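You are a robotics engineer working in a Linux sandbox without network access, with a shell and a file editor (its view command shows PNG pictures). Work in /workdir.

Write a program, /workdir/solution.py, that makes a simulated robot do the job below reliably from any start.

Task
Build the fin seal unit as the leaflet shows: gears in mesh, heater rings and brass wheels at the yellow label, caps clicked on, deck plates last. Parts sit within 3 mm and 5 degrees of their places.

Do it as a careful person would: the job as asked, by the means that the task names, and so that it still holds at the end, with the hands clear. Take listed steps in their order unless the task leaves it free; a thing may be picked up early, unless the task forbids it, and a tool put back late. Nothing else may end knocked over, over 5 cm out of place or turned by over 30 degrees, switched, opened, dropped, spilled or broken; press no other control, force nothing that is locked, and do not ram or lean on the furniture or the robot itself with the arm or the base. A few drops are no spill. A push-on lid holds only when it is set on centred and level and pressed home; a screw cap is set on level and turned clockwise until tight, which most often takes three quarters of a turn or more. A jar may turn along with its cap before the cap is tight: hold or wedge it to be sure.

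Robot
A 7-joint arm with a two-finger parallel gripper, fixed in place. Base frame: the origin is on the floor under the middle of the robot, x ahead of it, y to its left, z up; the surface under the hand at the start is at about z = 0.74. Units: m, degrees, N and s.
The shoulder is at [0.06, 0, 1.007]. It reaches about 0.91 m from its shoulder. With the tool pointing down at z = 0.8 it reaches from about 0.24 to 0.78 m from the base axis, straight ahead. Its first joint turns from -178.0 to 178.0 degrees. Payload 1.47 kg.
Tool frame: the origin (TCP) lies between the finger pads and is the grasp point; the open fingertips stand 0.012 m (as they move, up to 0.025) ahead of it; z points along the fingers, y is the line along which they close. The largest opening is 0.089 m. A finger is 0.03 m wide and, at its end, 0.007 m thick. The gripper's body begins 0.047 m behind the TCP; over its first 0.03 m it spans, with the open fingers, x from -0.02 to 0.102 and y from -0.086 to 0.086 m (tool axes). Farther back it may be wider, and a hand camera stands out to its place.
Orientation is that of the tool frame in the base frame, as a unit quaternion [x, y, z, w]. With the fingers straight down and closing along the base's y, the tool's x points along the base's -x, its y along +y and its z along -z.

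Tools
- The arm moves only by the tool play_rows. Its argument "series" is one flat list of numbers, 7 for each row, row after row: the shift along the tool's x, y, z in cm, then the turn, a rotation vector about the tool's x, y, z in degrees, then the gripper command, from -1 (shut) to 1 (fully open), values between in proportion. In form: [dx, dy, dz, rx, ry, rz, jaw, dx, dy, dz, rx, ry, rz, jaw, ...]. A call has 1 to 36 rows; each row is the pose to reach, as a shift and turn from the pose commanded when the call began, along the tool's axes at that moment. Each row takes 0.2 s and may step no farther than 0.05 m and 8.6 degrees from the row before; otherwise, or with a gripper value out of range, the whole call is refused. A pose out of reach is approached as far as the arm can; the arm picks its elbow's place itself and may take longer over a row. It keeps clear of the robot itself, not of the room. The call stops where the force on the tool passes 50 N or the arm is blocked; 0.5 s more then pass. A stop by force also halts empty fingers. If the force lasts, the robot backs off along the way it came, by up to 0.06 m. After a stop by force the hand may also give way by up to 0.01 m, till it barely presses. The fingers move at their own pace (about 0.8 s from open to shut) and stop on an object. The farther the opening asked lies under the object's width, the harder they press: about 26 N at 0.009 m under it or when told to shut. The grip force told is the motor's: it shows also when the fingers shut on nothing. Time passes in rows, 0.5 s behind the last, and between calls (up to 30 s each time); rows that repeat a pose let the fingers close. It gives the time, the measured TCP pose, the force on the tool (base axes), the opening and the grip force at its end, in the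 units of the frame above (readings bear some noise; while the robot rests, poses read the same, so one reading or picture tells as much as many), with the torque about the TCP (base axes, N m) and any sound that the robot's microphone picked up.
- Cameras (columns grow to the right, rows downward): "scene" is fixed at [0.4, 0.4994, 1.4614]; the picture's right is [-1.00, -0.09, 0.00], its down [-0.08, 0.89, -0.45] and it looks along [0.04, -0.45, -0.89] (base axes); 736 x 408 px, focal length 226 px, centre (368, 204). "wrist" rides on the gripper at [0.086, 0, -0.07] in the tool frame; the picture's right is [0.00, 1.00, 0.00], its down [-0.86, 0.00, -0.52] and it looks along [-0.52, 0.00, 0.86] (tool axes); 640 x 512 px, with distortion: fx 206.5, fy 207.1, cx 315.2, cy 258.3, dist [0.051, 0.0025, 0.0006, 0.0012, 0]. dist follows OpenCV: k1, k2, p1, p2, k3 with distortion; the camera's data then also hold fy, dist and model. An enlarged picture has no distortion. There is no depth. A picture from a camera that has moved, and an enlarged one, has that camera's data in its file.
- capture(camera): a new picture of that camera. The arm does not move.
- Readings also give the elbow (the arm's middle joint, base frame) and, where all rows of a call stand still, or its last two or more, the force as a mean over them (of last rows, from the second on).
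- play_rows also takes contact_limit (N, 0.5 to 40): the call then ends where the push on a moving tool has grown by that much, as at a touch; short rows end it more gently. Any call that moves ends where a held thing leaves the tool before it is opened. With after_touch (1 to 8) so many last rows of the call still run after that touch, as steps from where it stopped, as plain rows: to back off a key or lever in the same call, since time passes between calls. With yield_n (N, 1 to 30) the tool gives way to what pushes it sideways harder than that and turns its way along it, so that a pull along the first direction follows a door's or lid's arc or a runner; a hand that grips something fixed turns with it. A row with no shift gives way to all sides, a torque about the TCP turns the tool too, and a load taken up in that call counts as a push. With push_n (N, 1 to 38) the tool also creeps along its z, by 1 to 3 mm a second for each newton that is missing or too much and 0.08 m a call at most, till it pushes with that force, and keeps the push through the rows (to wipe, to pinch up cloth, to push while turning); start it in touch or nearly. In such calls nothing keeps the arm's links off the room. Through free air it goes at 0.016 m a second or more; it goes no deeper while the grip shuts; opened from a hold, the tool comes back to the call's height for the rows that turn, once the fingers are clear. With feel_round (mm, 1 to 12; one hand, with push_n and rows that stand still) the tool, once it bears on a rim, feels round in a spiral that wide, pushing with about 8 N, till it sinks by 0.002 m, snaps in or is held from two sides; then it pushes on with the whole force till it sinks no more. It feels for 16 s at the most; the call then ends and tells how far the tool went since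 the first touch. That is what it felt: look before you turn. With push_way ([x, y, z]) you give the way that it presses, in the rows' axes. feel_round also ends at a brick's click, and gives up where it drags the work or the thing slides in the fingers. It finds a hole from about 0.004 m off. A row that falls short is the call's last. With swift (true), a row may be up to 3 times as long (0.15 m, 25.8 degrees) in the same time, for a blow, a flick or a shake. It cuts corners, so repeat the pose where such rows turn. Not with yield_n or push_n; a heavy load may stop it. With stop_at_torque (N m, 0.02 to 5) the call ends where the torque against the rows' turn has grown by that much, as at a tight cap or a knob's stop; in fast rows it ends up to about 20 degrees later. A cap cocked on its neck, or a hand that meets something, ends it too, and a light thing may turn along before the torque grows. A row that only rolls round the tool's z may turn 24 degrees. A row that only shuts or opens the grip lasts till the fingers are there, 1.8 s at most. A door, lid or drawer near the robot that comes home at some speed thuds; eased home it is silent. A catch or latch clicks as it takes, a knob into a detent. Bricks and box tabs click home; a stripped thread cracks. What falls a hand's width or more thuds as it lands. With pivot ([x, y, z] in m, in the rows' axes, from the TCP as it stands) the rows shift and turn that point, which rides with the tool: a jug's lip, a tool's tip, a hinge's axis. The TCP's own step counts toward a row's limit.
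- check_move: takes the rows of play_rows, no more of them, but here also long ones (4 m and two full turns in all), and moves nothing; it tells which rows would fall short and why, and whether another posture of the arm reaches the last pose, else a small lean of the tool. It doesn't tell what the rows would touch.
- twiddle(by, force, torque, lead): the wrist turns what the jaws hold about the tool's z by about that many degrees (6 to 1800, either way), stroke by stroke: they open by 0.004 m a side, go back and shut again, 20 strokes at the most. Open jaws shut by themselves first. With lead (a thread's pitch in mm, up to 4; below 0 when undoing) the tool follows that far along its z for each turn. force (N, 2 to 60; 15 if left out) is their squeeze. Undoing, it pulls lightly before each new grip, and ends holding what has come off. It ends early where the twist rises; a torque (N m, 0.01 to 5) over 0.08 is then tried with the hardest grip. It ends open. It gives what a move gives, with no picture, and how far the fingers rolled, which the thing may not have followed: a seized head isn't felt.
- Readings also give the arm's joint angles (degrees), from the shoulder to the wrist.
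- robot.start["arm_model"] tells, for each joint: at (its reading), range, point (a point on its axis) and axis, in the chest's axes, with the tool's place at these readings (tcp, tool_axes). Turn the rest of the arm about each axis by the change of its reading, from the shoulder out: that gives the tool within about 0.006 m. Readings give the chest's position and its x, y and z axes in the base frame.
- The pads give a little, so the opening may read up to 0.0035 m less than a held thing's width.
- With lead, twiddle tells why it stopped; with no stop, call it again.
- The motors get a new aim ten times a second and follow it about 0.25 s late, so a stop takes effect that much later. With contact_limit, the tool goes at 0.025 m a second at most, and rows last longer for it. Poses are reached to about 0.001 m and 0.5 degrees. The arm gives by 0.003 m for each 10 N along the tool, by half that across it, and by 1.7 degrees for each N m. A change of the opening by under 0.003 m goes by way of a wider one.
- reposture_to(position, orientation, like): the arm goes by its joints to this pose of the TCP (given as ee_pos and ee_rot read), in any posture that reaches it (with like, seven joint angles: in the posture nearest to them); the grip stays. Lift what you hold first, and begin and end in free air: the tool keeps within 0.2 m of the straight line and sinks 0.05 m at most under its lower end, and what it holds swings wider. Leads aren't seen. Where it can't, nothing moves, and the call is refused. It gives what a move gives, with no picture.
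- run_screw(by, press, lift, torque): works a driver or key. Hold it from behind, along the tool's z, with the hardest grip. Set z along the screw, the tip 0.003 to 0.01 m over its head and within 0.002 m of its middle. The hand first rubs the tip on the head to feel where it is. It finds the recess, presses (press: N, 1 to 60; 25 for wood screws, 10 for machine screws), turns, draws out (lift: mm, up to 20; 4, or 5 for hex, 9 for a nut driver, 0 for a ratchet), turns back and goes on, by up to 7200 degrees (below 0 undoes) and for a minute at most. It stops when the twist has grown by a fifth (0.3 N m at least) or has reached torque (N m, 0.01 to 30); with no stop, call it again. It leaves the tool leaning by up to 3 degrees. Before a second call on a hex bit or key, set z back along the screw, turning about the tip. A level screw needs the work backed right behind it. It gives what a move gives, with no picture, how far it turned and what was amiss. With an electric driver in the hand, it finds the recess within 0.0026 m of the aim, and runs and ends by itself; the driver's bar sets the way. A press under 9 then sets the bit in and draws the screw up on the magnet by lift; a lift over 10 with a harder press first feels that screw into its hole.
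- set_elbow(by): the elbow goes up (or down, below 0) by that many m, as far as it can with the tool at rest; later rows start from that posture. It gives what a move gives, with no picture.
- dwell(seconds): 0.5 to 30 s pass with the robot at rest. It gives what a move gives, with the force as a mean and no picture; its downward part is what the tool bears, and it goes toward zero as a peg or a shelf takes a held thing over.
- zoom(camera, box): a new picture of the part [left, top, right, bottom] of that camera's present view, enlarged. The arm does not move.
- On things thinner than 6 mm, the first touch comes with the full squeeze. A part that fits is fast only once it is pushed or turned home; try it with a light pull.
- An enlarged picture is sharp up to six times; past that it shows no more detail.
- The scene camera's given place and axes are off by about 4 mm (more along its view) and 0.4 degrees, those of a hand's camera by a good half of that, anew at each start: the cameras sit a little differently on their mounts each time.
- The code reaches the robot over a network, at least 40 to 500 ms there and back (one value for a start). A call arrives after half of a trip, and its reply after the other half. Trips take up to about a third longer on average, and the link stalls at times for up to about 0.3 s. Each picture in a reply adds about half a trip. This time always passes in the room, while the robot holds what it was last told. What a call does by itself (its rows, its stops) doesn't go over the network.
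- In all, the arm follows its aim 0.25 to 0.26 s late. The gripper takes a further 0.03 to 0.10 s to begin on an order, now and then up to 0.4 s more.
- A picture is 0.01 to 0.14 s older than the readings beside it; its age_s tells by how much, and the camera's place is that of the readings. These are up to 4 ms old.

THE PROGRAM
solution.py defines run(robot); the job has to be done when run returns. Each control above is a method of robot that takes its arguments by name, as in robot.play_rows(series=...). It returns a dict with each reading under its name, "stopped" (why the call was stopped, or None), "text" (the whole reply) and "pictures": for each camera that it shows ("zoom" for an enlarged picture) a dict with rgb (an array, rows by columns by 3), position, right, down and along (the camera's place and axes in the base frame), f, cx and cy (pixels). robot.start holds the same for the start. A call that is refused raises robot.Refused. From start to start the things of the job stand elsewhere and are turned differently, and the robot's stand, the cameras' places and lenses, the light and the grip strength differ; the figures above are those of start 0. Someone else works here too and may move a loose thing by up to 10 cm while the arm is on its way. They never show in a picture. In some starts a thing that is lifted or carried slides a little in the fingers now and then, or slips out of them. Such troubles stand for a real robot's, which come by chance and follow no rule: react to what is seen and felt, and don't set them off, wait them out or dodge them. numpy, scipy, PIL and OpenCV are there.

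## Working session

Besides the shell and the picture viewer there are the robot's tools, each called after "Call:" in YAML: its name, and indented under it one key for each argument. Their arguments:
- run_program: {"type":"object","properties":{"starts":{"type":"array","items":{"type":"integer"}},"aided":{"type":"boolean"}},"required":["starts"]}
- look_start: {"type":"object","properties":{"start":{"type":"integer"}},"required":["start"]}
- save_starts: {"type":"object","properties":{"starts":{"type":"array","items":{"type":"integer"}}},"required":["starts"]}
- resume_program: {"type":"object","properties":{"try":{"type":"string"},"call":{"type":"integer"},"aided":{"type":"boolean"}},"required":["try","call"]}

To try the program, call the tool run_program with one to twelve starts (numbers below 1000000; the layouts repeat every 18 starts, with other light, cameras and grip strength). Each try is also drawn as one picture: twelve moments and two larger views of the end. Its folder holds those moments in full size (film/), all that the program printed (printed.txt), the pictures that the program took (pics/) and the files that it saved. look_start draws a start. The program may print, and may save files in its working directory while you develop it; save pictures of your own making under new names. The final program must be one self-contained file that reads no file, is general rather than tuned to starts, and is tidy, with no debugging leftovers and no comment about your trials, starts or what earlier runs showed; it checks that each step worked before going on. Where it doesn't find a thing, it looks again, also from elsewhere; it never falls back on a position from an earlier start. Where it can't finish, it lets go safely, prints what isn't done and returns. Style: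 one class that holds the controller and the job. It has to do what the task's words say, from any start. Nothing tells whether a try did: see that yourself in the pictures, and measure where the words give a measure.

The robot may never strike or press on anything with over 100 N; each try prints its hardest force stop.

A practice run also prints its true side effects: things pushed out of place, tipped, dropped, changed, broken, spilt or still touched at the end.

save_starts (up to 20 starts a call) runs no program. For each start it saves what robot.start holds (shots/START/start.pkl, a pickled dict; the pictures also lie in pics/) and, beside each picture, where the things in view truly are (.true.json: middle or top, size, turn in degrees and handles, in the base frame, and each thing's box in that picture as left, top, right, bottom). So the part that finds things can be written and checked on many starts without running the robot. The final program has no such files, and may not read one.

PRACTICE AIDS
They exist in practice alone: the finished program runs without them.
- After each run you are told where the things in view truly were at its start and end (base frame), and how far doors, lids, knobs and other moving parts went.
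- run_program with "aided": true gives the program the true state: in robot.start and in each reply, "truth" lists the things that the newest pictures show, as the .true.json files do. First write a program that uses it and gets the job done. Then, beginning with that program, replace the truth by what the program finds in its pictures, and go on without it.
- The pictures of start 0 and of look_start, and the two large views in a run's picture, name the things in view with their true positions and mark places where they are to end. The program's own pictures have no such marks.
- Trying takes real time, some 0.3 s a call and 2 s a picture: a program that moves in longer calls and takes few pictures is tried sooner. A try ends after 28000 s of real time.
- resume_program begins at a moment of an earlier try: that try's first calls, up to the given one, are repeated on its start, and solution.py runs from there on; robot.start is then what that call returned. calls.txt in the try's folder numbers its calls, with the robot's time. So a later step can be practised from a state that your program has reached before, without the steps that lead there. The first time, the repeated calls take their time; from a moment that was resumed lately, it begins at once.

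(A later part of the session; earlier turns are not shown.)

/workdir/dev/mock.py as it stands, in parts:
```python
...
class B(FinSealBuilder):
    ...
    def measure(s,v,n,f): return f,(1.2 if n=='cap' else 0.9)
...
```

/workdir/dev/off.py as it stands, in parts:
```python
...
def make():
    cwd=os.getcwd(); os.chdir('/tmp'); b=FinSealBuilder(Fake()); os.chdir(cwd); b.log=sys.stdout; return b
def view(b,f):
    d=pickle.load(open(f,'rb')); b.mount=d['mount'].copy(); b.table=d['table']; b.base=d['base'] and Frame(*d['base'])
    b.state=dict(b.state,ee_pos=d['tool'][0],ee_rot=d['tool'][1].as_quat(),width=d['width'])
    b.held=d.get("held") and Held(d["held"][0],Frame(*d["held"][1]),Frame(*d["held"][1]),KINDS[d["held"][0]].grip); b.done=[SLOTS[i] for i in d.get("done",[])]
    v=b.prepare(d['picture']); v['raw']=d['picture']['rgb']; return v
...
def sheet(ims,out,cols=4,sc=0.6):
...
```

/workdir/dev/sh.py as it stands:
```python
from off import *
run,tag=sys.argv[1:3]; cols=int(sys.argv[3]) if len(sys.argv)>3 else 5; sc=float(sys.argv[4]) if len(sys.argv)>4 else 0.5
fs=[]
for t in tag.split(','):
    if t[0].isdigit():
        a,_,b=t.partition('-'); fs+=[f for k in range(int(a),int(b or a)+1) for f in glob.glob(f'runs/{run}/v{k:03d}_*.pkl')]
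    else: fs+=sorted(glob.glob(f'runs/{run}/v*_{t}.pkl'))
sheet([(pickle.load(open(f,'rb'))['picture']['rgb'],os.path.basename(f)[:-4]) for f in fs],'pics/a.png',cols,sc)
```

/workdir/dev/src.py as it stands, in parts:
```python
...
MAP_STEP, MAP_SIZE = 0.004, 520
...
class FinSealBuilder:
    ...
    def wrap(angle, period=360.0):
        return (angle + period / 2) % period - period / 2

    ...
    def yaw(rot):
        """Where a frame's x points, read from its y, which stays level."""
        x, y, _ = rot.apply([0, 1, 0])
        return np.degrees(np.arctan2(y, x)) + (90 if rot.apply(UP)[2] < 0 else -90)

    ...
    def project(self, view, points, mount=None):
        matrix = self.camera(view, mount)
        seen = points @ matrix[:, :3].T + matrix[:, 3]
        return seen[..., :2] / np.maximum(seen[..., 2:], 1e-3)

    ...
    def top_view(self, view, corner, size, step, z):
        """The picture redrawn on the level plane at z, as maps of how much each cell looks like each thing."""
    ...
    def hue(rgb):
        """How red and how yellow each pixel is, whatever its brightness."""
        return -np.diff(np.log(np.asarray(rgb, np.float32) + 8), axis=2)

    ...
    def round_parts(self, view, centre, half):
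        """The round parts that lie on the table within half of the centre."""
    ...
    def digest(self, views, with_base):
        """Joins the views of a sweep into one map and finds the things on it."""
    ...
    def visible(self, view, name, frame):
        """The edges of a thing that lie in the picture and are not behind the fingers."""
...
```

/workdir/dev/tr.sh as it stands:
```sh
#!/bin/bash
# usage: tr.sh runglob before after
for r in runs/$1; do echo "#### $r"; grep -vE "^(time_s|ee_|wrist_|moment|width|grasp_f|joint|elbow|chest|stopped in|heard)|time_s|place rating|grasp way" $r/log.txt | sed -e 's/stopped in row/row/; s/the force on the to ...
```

View /workdir/pics/a.png

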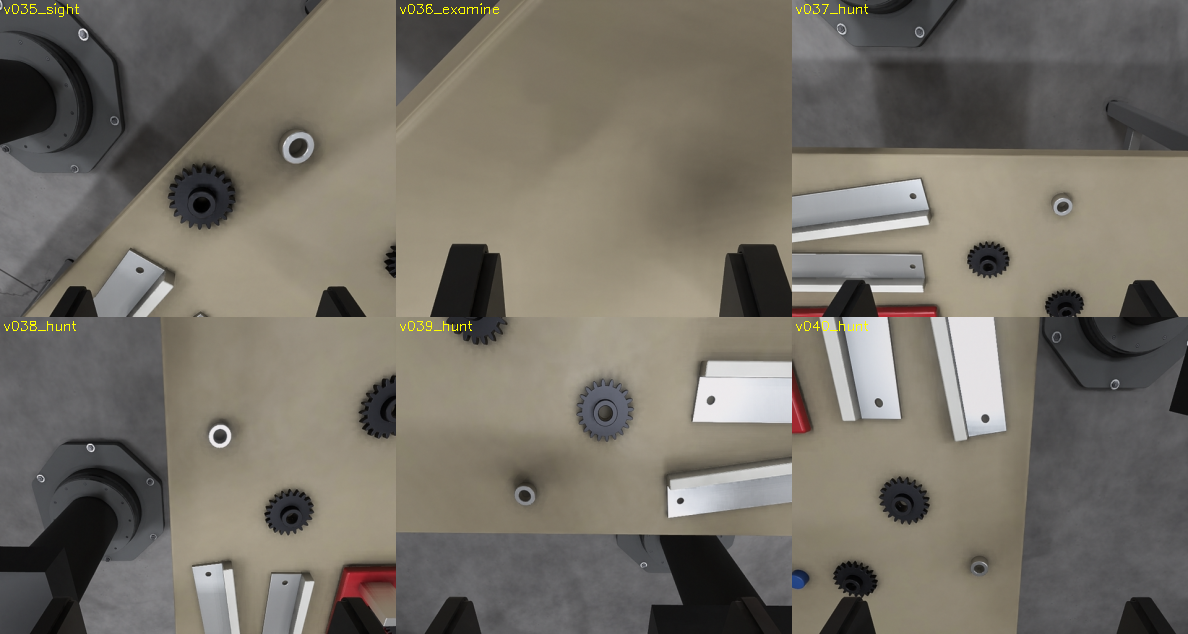

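```bash
cd /workdir && dev/tr.sh '016_start6[015]' 4 5 170 | cut -c1-170
```

```text
#### runs/016_start60
[189s p36] sight [('steel', 0.74, 534, 278), ('steel', 0.98, 428, 293)]
[189s p36]    mend [-4.3, 9.4, 43.9, 123.8, -8.8, 50.1, -83.6]
[193s p36]    posture None [36.2, 4.3, 2.5, 103.2, -0.3, 72.4, -89.8]
[197s p37] measured steel gear 0.0 [424.02 297.51 738.79] 8.0 moved [-3.5  5.   0. ]
[197s p37] TROUBLE the steel gear does not lie as it was seen
[213s p41] lying steel gear 1.1984755 0.936 0.032 [329.11 166.14 779.02] lean 20.097 True
[213s p41] lying steel gear 0.9876939 0.791 0.173 [352.11 294.37 766.37] lean 104.286 True
[213s p41] lying steel gear 0.95977616 0.904 0.04 [335.73 223.86 762.48] lean 51.695 True
[213s p41] lying steel gear 0.9438427 0.77 0.179 [354.36 353.43 758.1 ] lean 104.79 True
[237s p42] sight [('steel', 0.91, 472, 213), ('steel', 0.97, 536, 280), ('space', 0.99, 620, 384), ('cap', 0.62, 556, 218), ('cap', 0.99, 601, 311)]
--
[291s p50]   down [-0.86  0.25  0.08] [0.5, 0.1, 1.7] [-0.02, 0.06, 0.02]
[294s p51] seated 0.811 [-0.02  0.42  0.17]
[294s p51] == Slot(name='idler', xy=(0.0, 0.025), z=0.017, turn=0)
[298s p52] sight [('heate', 0.41, 675, 190), ('space', 0.99, 675, 190)]
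[298s p52] TROUBLE the idler is not where it was seen
[313s p56] lying idler 0.65829664 0.335 0.668 [757.12 189.01 749.7 ] lean 0.518 False
[313s p56] lying idler 0.4391392 -0.051 0.37 [637.54 103.24 760.02] lean 117.389 True
[313s p56] lying idler 0.43378004 0.025 0.093 [604.26 331.94 758.48] lean 79.707 True
[313s p56] lying idler 0.40365672 0.223 0.043 [768.09  11.85 755.25] lean 85.908 True
[344s p57] sight [('idler', 0.63, 757, 188), ('heate', 0.4, 674, 189), ('heate', 0.43, 675, 189), ('heate', 0.41, 675, 190), ('space', 0.61, 756, 188), ('space', 0.99, 67
--
[611s p96]   down [ -0.06   0.13 -16.34] [-1.2, 0.7, 0.1] [0.0, -0.01, 0.0]
[612s p96]    stopped: row 1: touch heard None F [0.8, -0.3, -2.4] [709.3 -65.8 829.8] [-6.5, 43.8, 0.9, 76.4, -0.3, 59.6, -20.4]
[612s p97] hold 0.554 [ 0.53  0.03 -0.01] [0. 0. 0.] w 0.049
[612s p97] hold 0.966 [-1.03 -0.17 -1.2 ] [ 0.   -9.94 -0.  ] w 0.049
[612s p97] TROUBLE the brass wheel sits badly in the fingers
[623s p97]    stopped: row 5: touch heard None F [0.5, -0.8, -1.6] [459.7 179.6 764.5] [10.1, 14.5, 12.9, 140.0, -3.5, 21.1, -18.9]
[623s p97] put down [460.34 180.22 740.07] lean 4.943 left [ 0.    0.45 -0.83] [10.1, 14.5, 12.9, 140.0, -3.5, 21.1, -18.9]
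[650s p103] sight [('brass', 1.0, 462, 180), ('cap', 1.0, 557, 216)]
[656s p104] measured brass wheel 0.944 [460.81 180.86 738.79] 0.0 moved [-0.91  0.94  0.  ]
[660s p104] gripped 0.049 27.6 [0.7, -0.2, -0.3] [-0.05, 0.02, 0.02] [-1.26 -0.04  0.64]
#### runs/016_start61
[299s p53] == Slot(name='spacer', xy=(-0.045, -0.025), z=0.036, turn=0)
[303s p54] sight [('space', 0.99, 6, 494), ('space', 0.99, 53, 526)]
[308s p55] measured spacer 0.883 [ 55.1  524.99 737.89] 0.0 moved [ 1.72 -0.81  0.  ]
[312s p55] gripped 0.0 22.7 [-0.3, -0.7, -0.7] [-0.04, 0.0, 0.0] [ 0.49  0.62 -0.45]
[312s p55] TROUBLE the spacer is not between the fingers
[327s p59] lying spacer 1.073137 0.93 0.15 [-58.07 448.47 757.23] lean 73.526 True
[327s p59] lying spacer 1.0729209 0.923 0.154 [-82.77 516.47 783.32] lean 81.001 True
[327s p59] lying spacer 1.0657376 0.94 0.216 [ 47.75 348.48 784.02] lean 89.625 True
[327s p59] lying spacer 1.0565364 0.937 0.177 [  9.13 383.57 777.63] lean 88.936 True
[357s p60] sight [('heate', 0.41, 10, 493), ('space', 0.99, 10, 493)]
#### runs/016_start65
[145s p25]    posture None [8.8, 4.5, 0.1, 102.9, -0.1, 72.9, -89.7]
[150s p26] measured steel gear 0.96 [556.66  75.76 738.68] 10.822 moved [-0.89  1.08  0.  ]
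[155s p26] gripped 0.022 25.9 [0.2, -0.1, 0.6] [-0.03, -0.05, 0.06] [-0.36  0.11  0.56]
[158s p26]    stopped: row 5: the held thing left the tool heard None F [-0.6, -0.4, -0.1] [556.1  76.6 879.2] [7.4, 11.5, 1.5, 118.1, -0.6, 49.7, -89.2]
[158s p26] TROUBLE the steel gear slipped out of the fingers
[172s p30] lying steel gear 0.8324253 0.847 0.398 [557.18  78.39 748.04] lean 1.232 False
[172s p30] lying steel gear 0.8302304 0.845 0.367 [557.03 182.44 749.18] lean 2.768 False
[172s p30] lying steel gear 0.3177214 0.124 0.181 [378.82 -28.75 803.  ] lean 43.291 True
[172s p30] lying steel gear 0.30243427 0.111 0.146 [379.14 157.73 808.21] lean 45.947 True
[189s p31] sight [('steel', 0.7, 556, 79), ('steel', 0.97, 556, 185), ('cap', 0.99, 538, 246)]
--
[324s p50] seated 0.92 [ 0.47 -0.02  1.23]
[324s p50] == Slot(name='heater ring', xy=(0.045, -0.025), z=0.036, turn=0)
[328s p51] sight [('heate', 0.99, 423, -524), ('brass', 0.49, 424, -522)]
[334s p52] measured heater ring 0.0 [ 427.72 -524.15  738.68] 0.0 moved [ 5.  -0.5  0. ]
[334s p52] TROUBLE the heater ring does not lie as it was seen
[339s p53]    mend [-29.4, 31.0, -40.8, 79.2, 20.3, 76.9, 119.8]
[343s p53]    posture None [-54.3, 4.1, -4.6, 103.6, 0.3, 72.2, 131.2]
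[353s p56] lying heater ring 0.7727002 0.623 0.721 [ 360.43 -474.78  747.25] lean 1.63 False
[353s p56] lying heater ring 0.765385 0.603 0.701 [ 548.82 -472.99  746.91] lean 2.543 False
[353s p56]    mend [-80.7, 30.9, 40.3, 78.9, -20.1, 77.1, -119.7]
--
[813s p125] measured cap 0.932 [537.31 246.01 738.68] 0.0 moved [ 0.11 -0.16  0.  ]
[813s p125] bore -0.332
[818s p125] gripped 0.022 26.2 [-0.3, 0.4, 0.1] [0.02, -0.02, -0.03] [-0.31 -0.26 -0.34]
[823s p125]    stopped: row 14: the held thing left the tool heard thud F [0.2, -2.9, -0.3] [600.8 -12.3 878.6] [-16.4, 19.6, 16.8, 107.6, -7.2, 54.0, -29.1]
[823s p125] TROUBLE the cap slipped out of the fingers
[839s p129] lying cap 0.7835641 0.478 0.633 [512.34  13.21 746.86] lean 1.153 False
[854s p130] sight [('cap', 0.99, 512, 12)]
[860s p131] measured cap 0.932 [512.61  13.19 738.68] 0.0 moved [0.2  0.76 0.  ]
[860s p131] bore -0.374
[864s p131]    stopped: row 1: touch heard None F [0.6, -0.6, 0.4] [514.   13.7 784.9] [-0.5, 15.0, 2.1, 132.0, -0.3, 32.9, 100.3]
[864s p131] TROUBLE the fingers met something beside the cap
[879s p135] lying cap 0.84381557 0.557 0.632 [511.82  12.89 746.62] lean 2.351 False
[891s p136] sight [('cap', 0.96, 513, 12)]
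[898s p137] measured cap 1.0 [512.03  12.28 738.68] 0.0 moved [-1.3  -0.19  0.  ]
[898s p137] bore -0.394
[902s p137]    stopped: row 1: touch heard None F [-0.3, -0.7, 1.0] [512.6  12.7 784.6] [1.5, 14.9, 0.2, 132.1, -0.9, 33.1, -129.0]
[902s p137] TROUBLE the fingers met something beside the cap
[916s p141] lying cap 0.83856654 0.542 0.617 [511.97  12.93 746.75] lean 2.197 False
[932s p142] sight [('cap', 0.99, 660, -320)]
[939s p143] measured cap 0.932 [ 660.78 -320.35  738.68] 0.0 moved [ 1.   -0.16  0.  ]
[939s p143] bore -0.385
[944s p143] gripped 0.022 26.2 [0.3, -0.5, 0.2] [0.03, 0.0, -0.01] [ 0.49 -0.47 -0.14]
--
[963s p147] sight [('cap', 0.97, 514, 12)]
[970s p148] measured cap 0.746 [512.44  12.66 738.68] 0.0 moved [-1.2   0.74  0.  ]
[970s p148] bore -0.314
[974s p148]    stopped: row 1: touch heard None F [1.2, -0.8, -0.5] [513.8  12.4 784.7] [9.8, 15.0, -8.1, 132.2, 3.9, 32.8, 147.3]
[974s p148] TROUBLE the fingers met something beside the cap
[989s p152] lying cap 0.8320272 0.532 0.616 [511.95  12.7  746.38] lean 2.187 False
[1002s p153] sight [('cap', 0.99, 512, 12)]
[1009s p154] measured cap 0.983 [511.49  12.12 738.68] 0.0 moved [-0.39 -0.09  0.  ]
[1009s p154] bore -0.387
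[1012s p154]    stopped: row 1: touch heard None F [0.2, 0.1, 1.0] [512.   11.8 784.4] [8.4, 14.9, -6.8, 132.3, 3.4, 33.1, -82.2]
[1012s p154] TROUBLE the fingers met something beside the cap
[1028s p158] lying cap 0.83667046 0.54 0.621 [512.05  12.89 746.99] lean 2.445 False
[1045s p159] sight [('cap', 0.96, 512, 14)]
[1051s p160] measured cap 1.0 [512.03  14.21 738.68] 0.0 moved [0.28 0.07 0.  ]
[1051s p160] bore -0.435
[1056s p160] gripped 0.022 25.7 [0.2, 0.0, 0.6] [-0.01, -0.01, 0.02] [ 0.54 -0.14 -0.41]
```

```bash
cd /workdir && dev/tr.sh '016_start62' 3 5 150 | head -90; grep -c map runs/016_*/log.txt; grep -h bore runs/016_*/log.txt | awk '{printf "%s ",$4}'
```

```text
#### runs/016_start62
[216s p37]    posture None [-63.5, 28.1, -2.4, 60.5, 1.4, 91.5, 89.2]
[216s p38] map [('deck ', 0.87, 536, -44), ('deck ', 0.86, 440, -52), ('brass', 1.0, 661, -334), ('green', 0.98, 458, -269), ('green', 0.97, 542, -272
[234s p39] sight [('idler', 0.59, 724, 171), ('space', 0.78, 722, 174), ('space', 0.99, 781, 223), ('cap', 1.0, 702, 247)]
[234s p39] TROUBLE the idler is not where it was seen
[250s p43] lying idler 0.45587313 0.032 0.69 [724.02 171.27 750.33] lean 0.326 False
[250s p43] lying idler 0.40178972 0.137 0.09 [849.73 157.06 752.81] lean 118.883 True
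[250s p43] lying idler 0.38613272 0.004 0.138 [607.43  88.37 831.16] lean 88.625 True
[250s p43] lying idler 0.3838251 0.194 0.034 [771.28  14.26 765.31] lean 55.947 True
[250s p43]    mend [-8.9, 48.7, 53.6, 57.0, -37.4, 88.9, -115.9]
[268s p43]    posture None [10.5, 4.2, 7.4, 103.3, -0.6, 72.5, -131.4]
[271s p44] sight [('idler', 0.54, 724, 171), ('space', 0.7, 725, 168), ('space', 0.98, 783, 221), ('cap', 0.66, 704, 247)]
[271s p44] TROUBLE the idler is not where it was seen
[286s p48] lying idler 0.4429874 0.031 0.686 [723.86 171.21 750.27] lean 1.827 False
[286s p48] lying idler 0.40795454 0.043 0.137 [612.23  88.81 832.36] lean 86.682 True
[286s p48] lying idler 0.38496548 -0.117 0.315 [832.02 133.28 790.77] lean 64.511 True
[286s p48] lying idler 0.35010678 0.116 0.037 [747.93  62.73 761.41] lean 84.49 True
[320s p49] sight [('space', 0.98, 781, 223), ('cap', 0.99, 703, 247)]
[320s p49] TROUBLE the idler is not where it was seen
[336s p53] lying idler 0.45070186 0.021 0.689 [724.08 171.16 750.58] lean 1.03 False
[336s p53] lying idler 0.41991615 0.046 0.201 [563.18 104.82 770.97] lean 121.656 True
[336s p53] lying idler 0.39028946 -0.105 0.321 [831.74 133.45 791.78] lean 64.725 True
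[336s p53] lying idler 0.35910428 -0.125 0.284 [624.58 112.04 758.6 ] lean 118.973 True
[364s p54] sight [('idler', 0.43, 725, 168), ('heate', 0.41, 783, 222), ('space', 0.99, 783, 222), ('cap', 0.98, 702, 247)]
--
[707s p103] bore -0.371
[712s p103] gripped 0.022 24.1 [0.3, 0.1, 0.1] [0.0, 0.03, -0.02] [-0.44 -0.87  0.71]
[717s p103]    stopped: row 10: the held thing left the tool heard thud F [0.4, -1.2, 0.0] [666.   12.5 879. ] [7.0, 31.0, -7.3, 89.6, 4.4, 59.6, -51.
[717s p103] TROUBLE the cap slipped out of the fingers
[732s p107] lying cap 0.56500405 0.11 0.286 [681.5   54.66 768.53] lean 102.823 True
[744s p108]    mend [27.1, 19.6, -40.7, 93.5, 13.4, 71.8, 122.1]
[747s p108]    posture None [-4.4, 4.2, -2.8, 103.2, 0.1, 72.4, 131.1]
[757s p111] lying cap 0.48607957 0.111 0.4 [681.69  56.63 767.5 ] lean 90.627 True
[769s p111]    posture None [-11.5, -3.9, 11.2, 102.8, 1.0, 80.7, -90.8]
--
[1358s p220]    posture None [-61.1, 27.8, -2.7, 61.1, 1.3, 91.3, 89.7]
[1358s p221] map [('deck ', 0.87, 536, -44), ('deck ', 0.86, 440, -52), ('deck ', 0.74, 480, -784)]
[1358s p221] suspects []
[1358s p221] TROUBLE no cap was found
[1383s p224]    mend [-27.3, 31.9, 44.4, 79.1, -22.1, 78.0, -28.5]
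[1387s p224]    posture None [2.5, 4.4, 2.0, 102.9, 0.0, 72.9, -41.7]
[1390s p225] lying cap 0.56765157 0.121 0.286 [681.44  54.67 767.76] lean 100.953 True
[1407s p229] lying cap 0.49024203 0.118 0.402 [682.06  56.77 767.59] lean 90.346 True
[1417s p229]    posture None [-7.5, -3.6, 0.4, 102.5, -0.1, 81.2, -90.1]
--
[1506s p250]    mend [-20.8, 47.0, 50.2, 64.0, -34.6, 82.9, -26.7]
[1510s p250]    posture None [5.5, 4.3, 1.7, 103.2, -0.2, 72.6, -42.7]
[1513s p251] lying cap 0.532802 0.035 0.304 [681.55  55.37 766.77] lean 84.911 True
[1513s p251] TROUBLE no cap was found
[1531s p255] lying cap 0.5534943 0.063 0.282 [682.89  57.21 766.05] lean 16.738 True
[1548s p259] lying cap 0.48454183 0.119 0.393 [682.09  56.7  767.43] lean 90.999 True
[1555s p259]    posture None [-3.4, 19.7, 5.1, 73.2, -1.8, 87.2, -88.9]
[1557s p260]    posture None [21.2, 19.9, 1.6, 72.6, -0.7, 87.5, -89.4]
[1559s p261]    posture None [42.9, 20.0, 2.2, 72.5, -0.9, 87.7, -89.5]
--
[1634s p277]    mend [-20.3, 49.6, 51.1, 60.0, -36.5, 84.7, -26.6]
[1639s p277]    posture None [4.3, 4.4, 2.0, 103.0, -0.2, 72.7, -42.8]
[1642s p278] lying cap 0.57680964 0.092 0.304 [681.66  55.53 767.05] lean 84.06 True
[1642s p278] TROUBLE no cap was found
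[1664s p282] lying cap 0.5532327 0.109 0.274 [681.48  54.58 767.9 ] lean 101.109 True
[1685s p286] lying cap 0.4906637 0.103 0.408 [682.17  56.4  767.91] lean 90.596 True
[1696s p286]    posture None [-12.1, -4.0, 12.0, 102.9, 0.7, 80.7, -90.5]
[1698s p287]    posture None [14.5, -3.7, 7.7, 102.6, 0.3, 81.2, -90.3]
[1700s p288]    posture None [40.8, -3.6, 3.5, 102.5, 0.1, 81.2, -90.0]
--
[1791s p307]    mend [-14.7, 47.0, 40.2, 58.7, -28.3, 82.8, -30.4]
[1795s p307]    posture None [5.4, 4.2, 1.1, 103.3, -0.1, 72.4, -42.8]
[1799s p308] lying cap 0.5735965 0.083 0.305 [681.54  55.13 767.33] lean 81.961 True
[1799s p308] TROUBLE no cap was found
[1822s p312] lying cap 0.55815077 0.116 0.259 [681.75  57.44 767.55] lean 97.531 True
[1843s p316] lying cap 0.4893169 0.111 0.403 [682.05  56.68 767.8 ] lean 90.717 True
[1855s p316]    posture None [-3.0, 19.6, 4.4, 73.3, -1.5, 87.0, -89.0]
[1858s p317]    posture None [20.7, 19.6, 2.0, 73.1, -0.6, 87.2, -89.6]
[1860s p318]    posture None [42.7, 19.7, 2.3, 72.9, -0.9, 87.4, -89.5]
--
[1947s p334]    mend [-19.9, 48.8, 49.7, 60.4, -35.2, 84.2, -27.2]
[1952s p334]    posture None [5.0, 4.1, 1.3, 103.4, -0.3, 72.4, -42.7]
[1955s p335] lying cap 0.56486136 0.082 0.316 [681.48  55.53 766.75] lean 83.776 True
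[1955s p335] TROUBLE no cap was found
[1975s p339] lying cap 0.5574943 0.108 0.275 [681.9   54.52 767.8 ] lean 100.883 True
[1996s p343] lying cap 0.4906227 0.124 0.387 [681.7   56.86 767.63] lean 90.576 True
[2007s p343]    posture None [-11.7, -4.2, 11.6, 103.0, 0.7, 80.8, -90.7]
[2009s p344]    posture None [20.4, -3.5, 1.8, 102.2, 0.2, 81.4, -89.9]
[2012s p345]    posture None [30.5, -3.8, 13.1, 102.6, 0.8, 81.1, -90.8]
--
[2108s p364]    mend [-16.2, 44.5, 40.1, 63.1, -27.3, 81.1, -30.4]
[2112s p364]    posture None [7.5, 4.3, -0.9, 103.2, 0.0, 72.7, -43.0]
[2115s p365] lying cap 0.5563615 0.064 0.277 [681.48  53.88 769.31] lean 108.762 True
[2115s p365] TROUBLE no cap was found
runs/016_start54/log.txt:4
runs/016_start55/log.txt:4
runs/016_start56/log.txt:2
runs/016_start57/log.txt:3
runs/016_start58/log.txt:1
runs/016_start59/log.txt:2
runs/016_start60/log.txt:4
runs/016_start61/log.txt:2
runs/016_start62/log.txt:20
runs/016_start63/log.txt:3
runs/016_start64/log.txt:2
runs/016_start65/log.txt:3
-0.402 -0.457 -0.395 -0.388 -0.416 -0.373 -0.367 -0.378 -0.361 -0.367 -0.387 -0.415 -0.362 -0.334 -0.354 -0.357 -0.41 -0.331 -0.373 -0.4 -0.436 -0.385 -0.408 -0.351 -0.375 -0.342 -0.341 -0.37 -0.368 -0.402 -0.335 -0.427 -0.396 -0.318 -0.374 -0.369 -0.38 -0.357 -0.44 -0.374 -0.335 -0.357 -0.35 -0.371 -0.287 -0.332 -0.395 -0.357 -0.353 -0.367 -0.398 -0.378 -0.45 -0.37 -0.367 -0.352 -0.385 -0.35 -0.346 -0.383 -0.381 -0.404 -0.388 -0.353 -0.332 -0.374 -0.394 -0.385 -0.314 -0.387 -0.435 -0.343 
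```

```bash
cd /workdir && python3 dev/sh.py 016_start62 104-111 4 0.55; grep -nE "map|==" runs/016_start55/log.txt | cut -c1-420 | grep -B1 map
```

```text
10:[17s p7] map [('deck ', 0.9, 384, -48), ('deck ', 0.89, 472, -48), ('steel', 1.0, 550, 136), ('steel', 1.0, 430, 255), ('steel', 1.0, 438, 155), ('steel', 1.0, 532, 242), ('brass', 0.98, 568, -329), ('brass', 0.98, 412, -314), ('green', 0.93, 552, -253), ('heate', 1.0, 448, -488), ('heate', 1.0, 381, -452), ('green', 0.92, 429, -211), ('space', 1.0, 559, 364), ('space', 1.0, 708, 201), ('cap', 0.99, 792, 256), ('c
--
29:[92s p17] == Slot(name='steel gear', xy=(0.045, 0.025), z=0.017, turn=9)
37:[112s p24] map [('deck ', 0.88, 476, -52), ('deck ', 0.87, 388, -52), ('steel', 1.0, 439, 155), ('steel', 1.0, 535, 241), ('steel', 1.0, 433, 254), ('brass', 1.0, 568, -332), ('brass', 1.0, 412, -318), ('green', 0.97, 430, -211), ('green', 0.95, 554, -256), ('heate', 1.0, 381, -453), ('heate', 1.0, 449, -490), ('idler', 0.92, 718, 97), ('space', 1.0, 558, 367), ('space', 1.0, 709, 202), ('cap', 0.98, 794, 255), ('
--
126:[303s p54] == Slot(name='spacer', xy=(-0.045, -0.025), z=0.036, turn=0)
134:[322s p61] map [('deck ', 0.92, 476, -52), ('deck ', 0.87, 384, -52), ('brass', 1.0, 413, -316), ('brass', 1.0, 567, -330), ('green', 0.96, 553, -256), ('green', 0.95, 431, -212), ('space', 1.0, 560, 367), ('space', 0.99, 710, 202), ('cap', 0.99, 794, 255), ('cap', 0.98, 724, -172), ('cap', 0.98, 496, -432), ('cap', 0.97, 625, 212)]
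--
223:[523s p91] == Slot(name='cap', xy=(0.045, -0.025), z=0.063, turn=0)
231:[538s p98] map [('deck ', 0.91, 476, -52), ('deck ', 0.88, 388, -52), ('deck ', 0.63, 432, -796), ('cap', 0.99, 725, -172), ('cap', 0.99, 794, 254), ('cap', 0.97, 497, -433), ('cap', 0.96, 625, 212), ('space', 0.7, 596, 123)]
```

View /workdir/pics/a.png

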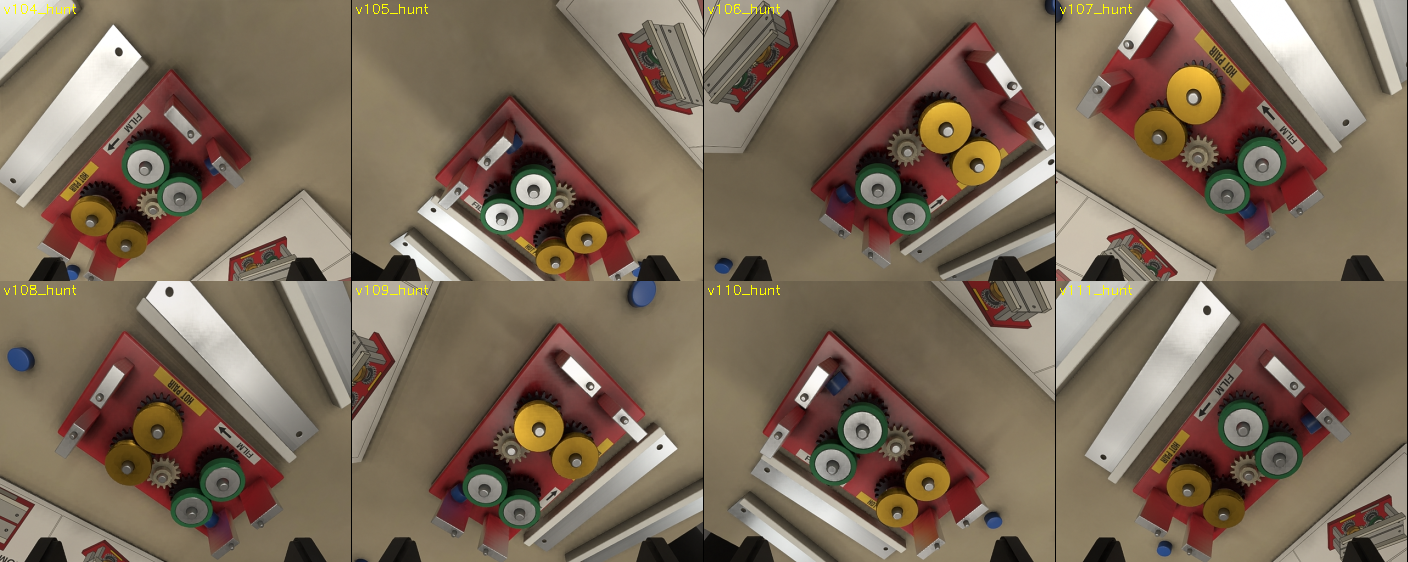

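```bash
cd /workdir && cat > dev/e15.py <<'E'
from off import *
def sweep(r,nth=0):
    b=make(); b.log=io.StringIO(); fs=sorted(glob.glob(r+'/v*_view_at.pkl')); groups=[]
    for f in fs:
        n=int(os.path.basename(f)[1:4])
        if groups and n==groups[-1][-1][0]+1: groups[-1].append((n,f))
        else: groups.append([(n,f)])
    st=sorted(glob.glob(r+'/pics/000_wrist.png'))
    if st: b.tone=np.median(b.hue(np.array(Image.open(st[0]).convert('RGB'))[470:505,200:440]),axis=(0,1))+[0.06,0.16]
    views=[]
    for n,f in groups[min(nth,len(groups)-1)]:
        v=view(b,f); m=b.top_view(v,b.map_corner,MAP_SIZE,MAP_STEP,b.table+.008); v['maps']=m; views.append(v)
    b.digest(views,b.base is None); return b,views
if __name__=='__main__':
    ims=[]
    for r in sorted(glob.glob('runs/'+sys.argv[1])):
        b,views=sweep(r); im=np.dstack([b.bare*200]*3).astype(np.uint8)
        if hasattr(b,'top'): im[...,2]=b.top*255
        else:
            rim=cv2.convexHull(cv2.findNonZero(b.bare.astype(np.uint8)))[:,0]; cv2.polylines(im,[rim],True,(255,0,0),2)
        ims.append((im[::-1].copy(),r[-7:]))
    sheet(ims,'pics/a.png',4,0.62)
E
ls runs/016_start54/pics | head -3; python3 dev/e15.py '016_*'
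```

```text
000_scene.json
000_scene.png
000_wrist.json
```

View /workdir/pics/a.png

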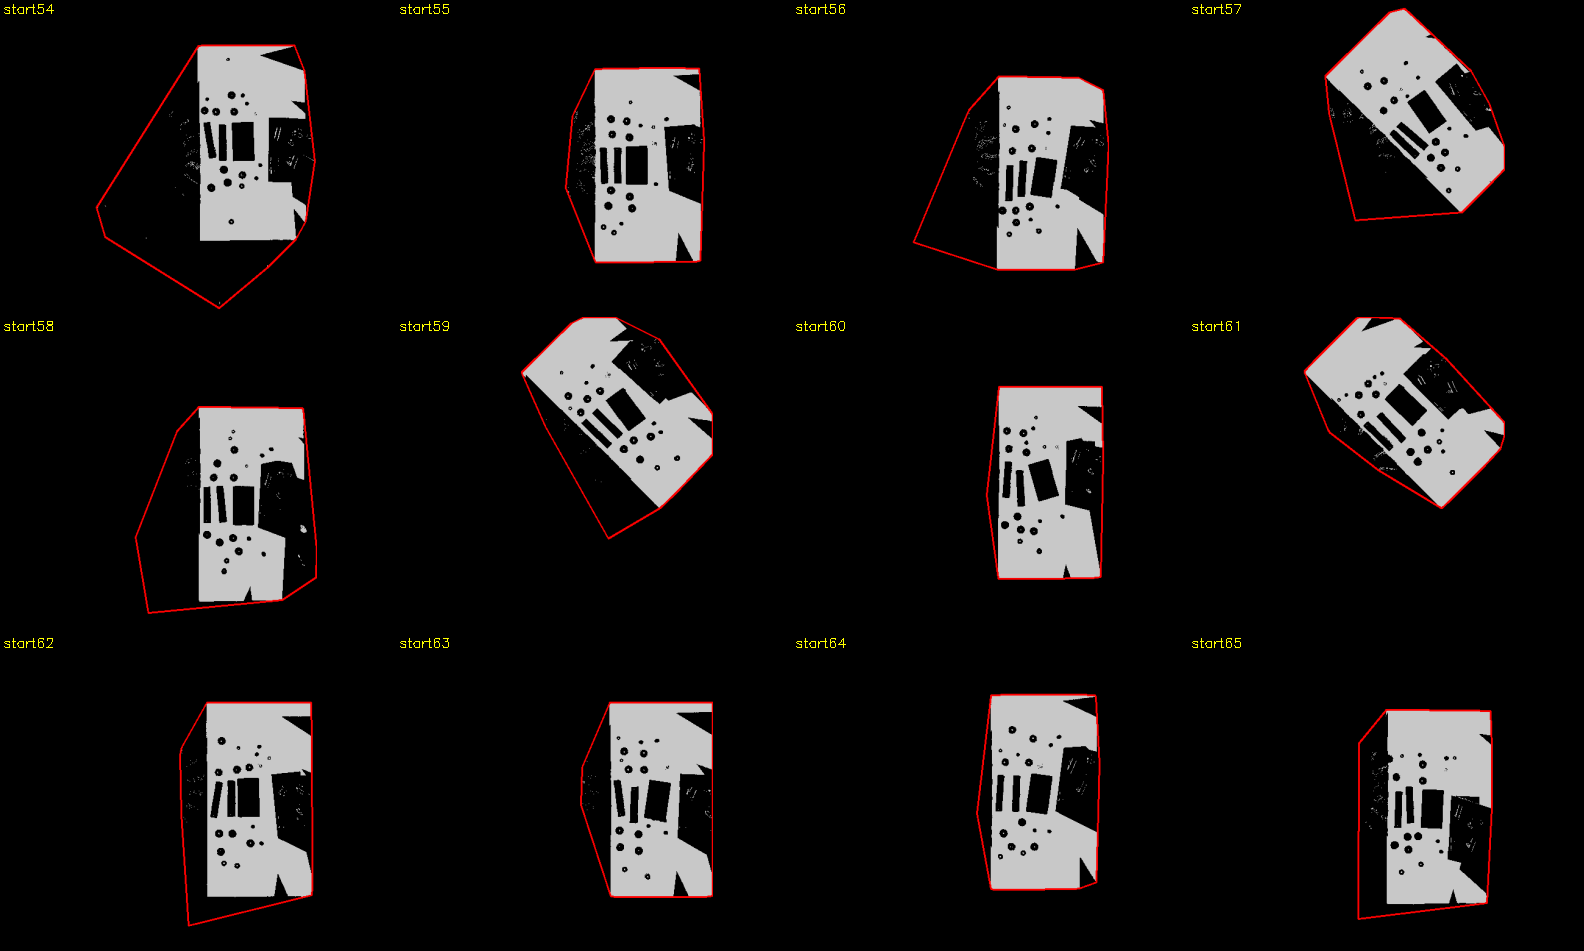

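```bash
cd /workdir && ls runs/016_start54 | grep -v pkl; cat > dev/e16.py <<'E'
from e15 import *
for r in sorted(glob.glob('runs/'+sys.argv[1])):
    b,views=sweep(r); out=[]
    # the plates as measured at their picks
    later=[[float(x) for x in l.split('[')[2].split(']')[0].split()]+[float(l.split(']')[2].split()[0])] for l in open(r+'/log.txt') if 'measured deck' in l]
    for p in b.loose:
        if p['name']!='deck plate': continue
        v=max(views,key=lambda v:len(b.visible(v,'deck plate',p['frame']))-1e2*np.linalg.norm(v['position']-p['frame'].pos)); t=time.time()
        f,sh=b.measure(v,'deck plate',p['frame'])
        n=min(later,key=lambda q:np.hypot(*(f.pos[:2]*1000-q[:2])),default=[0,0,0,0])
        out.append(f"sc{p['score']:.2f} sh{sh:.2f} e{np.hypot(*(f.pos[:2]*1000-n[:2])):.1f}/{np.hypot(*(p['frame'].pos[:2]*1000-n[:2])):.1f} a{b.wrap(b.yaw(f.rot)-n[3]):.1f} {time.time()-t:.1f}s")
    print(r[-2:],' | '.join(out),flush=True)
E
python3 dev/e16.py '01[26]_*'
```

```text
calls.txt
film
film.png
log.txt
pics
printed.txt
solution.py
36 sc0.88 sh0.81 e1.0/3.8 a0.4 0.5s | sc0.86 sh0.79 e0.8/2.9 a0.5 0.5s
38 sc0.88 sh0.85 e2.1/0.6 a0.0 0.5s | sc0.84 sh0.85 e1.4/0.8 a0.1 0.5s
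39 sc0.90 sh0.88 e0.7/1.8 a-0.2 0.6s | sc0.90 sh0.88 e1.4/2.9 a-0.2 0.6s
41 sc0.89 sh0.88 e4.1/3.4 a0.1 0.5s | sc0.89 sh0.91 e4.2/5.5 a0.2 0.5s
42 
43 sc0.90 sh0.88 e2.4/3.2 a-0.1 0.5s | sc0.87 sh0.87 e2.1/1.9 a-0.0 0.5s
47 sc0.89 sh0.92 e482.9/479.6 a-87.6 0.5s | sc0.86 sh0.82 e416.2/412.9 a-91.6 0.5s
48 sc0.90 sh0.69 e1.7/2.7 a-0.3 0.4s | sc0.88 sh0.85 e2.2/1.2 a-0.4 0.4s
54 sc0.89 sh0.88 e3.3/4.4 a0.1 0.5s | sc0.86 sh0.94 e3.0/3.0 a0.1 0.5s
55 sc0.89 sh0.85 e1.6/3.3 a0.0 0.4s | sc0.89 sh0.86 e1.7/4.0 a-0.0 0.4s
56 sc0.90 sh0.84 e5.2/6.0 a0.1 0.4s | sc0.89 sh0.78 e4.4/6.0 a0.0 0.4s
57 sc0.90 sh0.85 e3.3/5.1 a0.3 0.5s | sc0.88 sh0.81 e2.5/2.2 a0.3 0.4s
58 sc0.89 sh0.78 e3.2/3.3 a-0.2 0.4s | sc0.89 sh0.82 e4.3/2.2 a-0.1 0.4s
59 sc0.90 sh0.89 e2.5/4.4 a-0.8 0.5s | sc0.87 sh0.90 e2.7/1.1 a-0.7 0.4s
60 sc0.90 sh0.79 e4.7/6.3 a0.0 0.5s | sc0.87 sh0.80 e4.9/2.3 a0.0 0.5s
61 sc0.89 sh0.91 e2.1/1.5 a0.6 0.5s | sc0.85 sh0.92 e2.1/1.7 a0.6 0.4s
62 sc0.90 sh0.94 e539.2/538.0 a-90.2 0.5s | sc0.88 sh0.94 e443.5/442.8 a-99.6 0.5s
63 sc0.90 sh0.93 e3.2/2.3 a0.0 0.5s | sc0.87 sh0.91 e2.9/1.8 a0.0 0.5s
64 sc0.88 sh0.92 e2.0/1.3 a-0.6 0.4s | sc0.84 sh0.91 e1.1/0.5 a-0.5 0.4s
65 sc0.88 sh0.75 e4.5/2.8 a0.4 0.4s | sc0.87 sh0.78 e3.9/3.6 a0.5 0.4s
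```

```bash
cd /workdir && cat > dev/e17.py <<'E'
from e15 import *
import multiprocessing as mp
cv2.setNumThreads(1)
def one(r):
    b,views=sweep(r); L=[l for l in open(r+'/log.txt') if 'measured idler' in l and float(l.split()[4])>.6]
    if not L: return ''
    n=int(L[0].split('p')[1].split(']')[0]); tr=np.array([float(x) for x in L[0].split('[')[2].split(']')[0].split()])/1000
    got=[]; old=b.likeness
    def spy(maps,name,cell,step,wall):
        s=old(maps,name,cell,step,wall) if name in('idler','spacer') else 0
        got.append((name,cell*step,s)); return s
    b.likeness=spy; T=[];F=[];G=[]
    for f in sorted(glob.glob(r+'/v*.pkl')):
        k=int(os.path.basename(f)[1:4])
        if k>=n or not any(t in f for t in('view_at','sight','hunt')): continue
        base=b.base; v=view(b,f); b.base=b.base or base; got.clear()
        if 'view_at' in f: c,h=v['position'],.42
        else: c,h=v['position']+v['axes'][2]*(b.table-v['position'][2])/v['axes'][2][2],.17
        b.round_parts(v,c,h); uv=b.project(v,tr[None])[0]; inside=(uv>25).all() and (uv<np.array(v['rgb'].shape[1::-1])-25).all() and np.abs(tr[:2]-c[:2]).max()<h-.03
        d=[(nm,np.linalg.norm(c[:2]-h+xy-tr[:2]),s) for nm,xy,s in got]
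        if inside: T.append(('s' if 'view_at' in f else 'c')+'%d'%(100*max([s for nm,e,s in d if nm=='idler' and e<.012],default=-.01))); G.append(max([s for nm,e,s in d if nm=='spacer' and e<.02],default=0))
        F+= [s for nm,e,s in d if nm=='idler' and e>.025]
    return f"{r[-2:]} true {' '.join(T)} | false {np.round(sorted(F)[-3:],2)} ghost {max(G):.2f}"
if __name__=='__main__':
    with mp.Pool(2) as p:
        for l in p.imap(one,sorted(glob.glob('runs/'+sys.argv[1]))): print(l,flush=True)
E
python3 dev/e17.py '01[26]_*'
```

```text
36 true s84 s72 s0 c42 c72 c36 c61 | false [0. 0. 0.] ghost 0.57
38 true s62 s0 s76 c60 c53 | false [0. 0. 0.] ghost 0.31
39 true s88 s60 c65 c52 | false [0. 0. 0.] ghost 0.52
41 true s-1 s-1 s-1 c-1 s-1 s-1 s-1 c57 | false [0.63 0.76 0.79] ghost 0.52


47 true s82 s68 s27 c58 | false [0. 0. 0.] ghost 0.54
48 true s-1 s-1 s-1 c0 c-1 c69 c62 | false [0.61 0.66 0.8 ] ghost 0.66
54 true s81 s59 s67 s82 c45 s70 s63 s66 s71 c54 | false [0. 0. 0.] ghost 0.42
55 true s79 s24 s70 s92 c62 | false [0. 0. 0.] ghost 0.63
56 true s9 s68 s83 c62 c54 | false [0. 0. 0.] ghost 0.51
57 true s82 s72 s0 c67 c67 c72 c65 c62 c52 s24 s80 s72 c48 | false [0. 0. 0.] ghost 0.56
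58 true s84 s64 s27 c59 c66 c80 c61 c63 c63 c56 | false [0. 0. 0.] ghost 0.47
59 true s68 c59 s53 s81 c55 | false [0. 0. 0.] ghost 0.59
60 true s68 s19 s82 s0 s84 s67 s36 c27 c80 c75 c67 c60 c67 | false [0. 0. 0.] ghost 0.68
61 true s90 s62 c53 c39 s51 s81 c51 | false [0. 0. 0.] ghost 0.58
62 true s85 s62 s17 c56 s66 s89 c58 c74 c58 c63 c62 c54 c62 c65 c54 c71 c35 c77 c54 c63 c59 c46 | false [0. 0. 0.] ghost 0.80
63 true s78 s62 c57 c38 | false [0.   0.   0.03] ghost 0.64
64 true s78 s60 s0 c56 s40 s92 c56 | false [0. 0. 0.] ghost 0.49
65 true s68 s1 s77 s64 s85 c58 c59 c60 | false [0. 0. 0.] ghost 0.69
```

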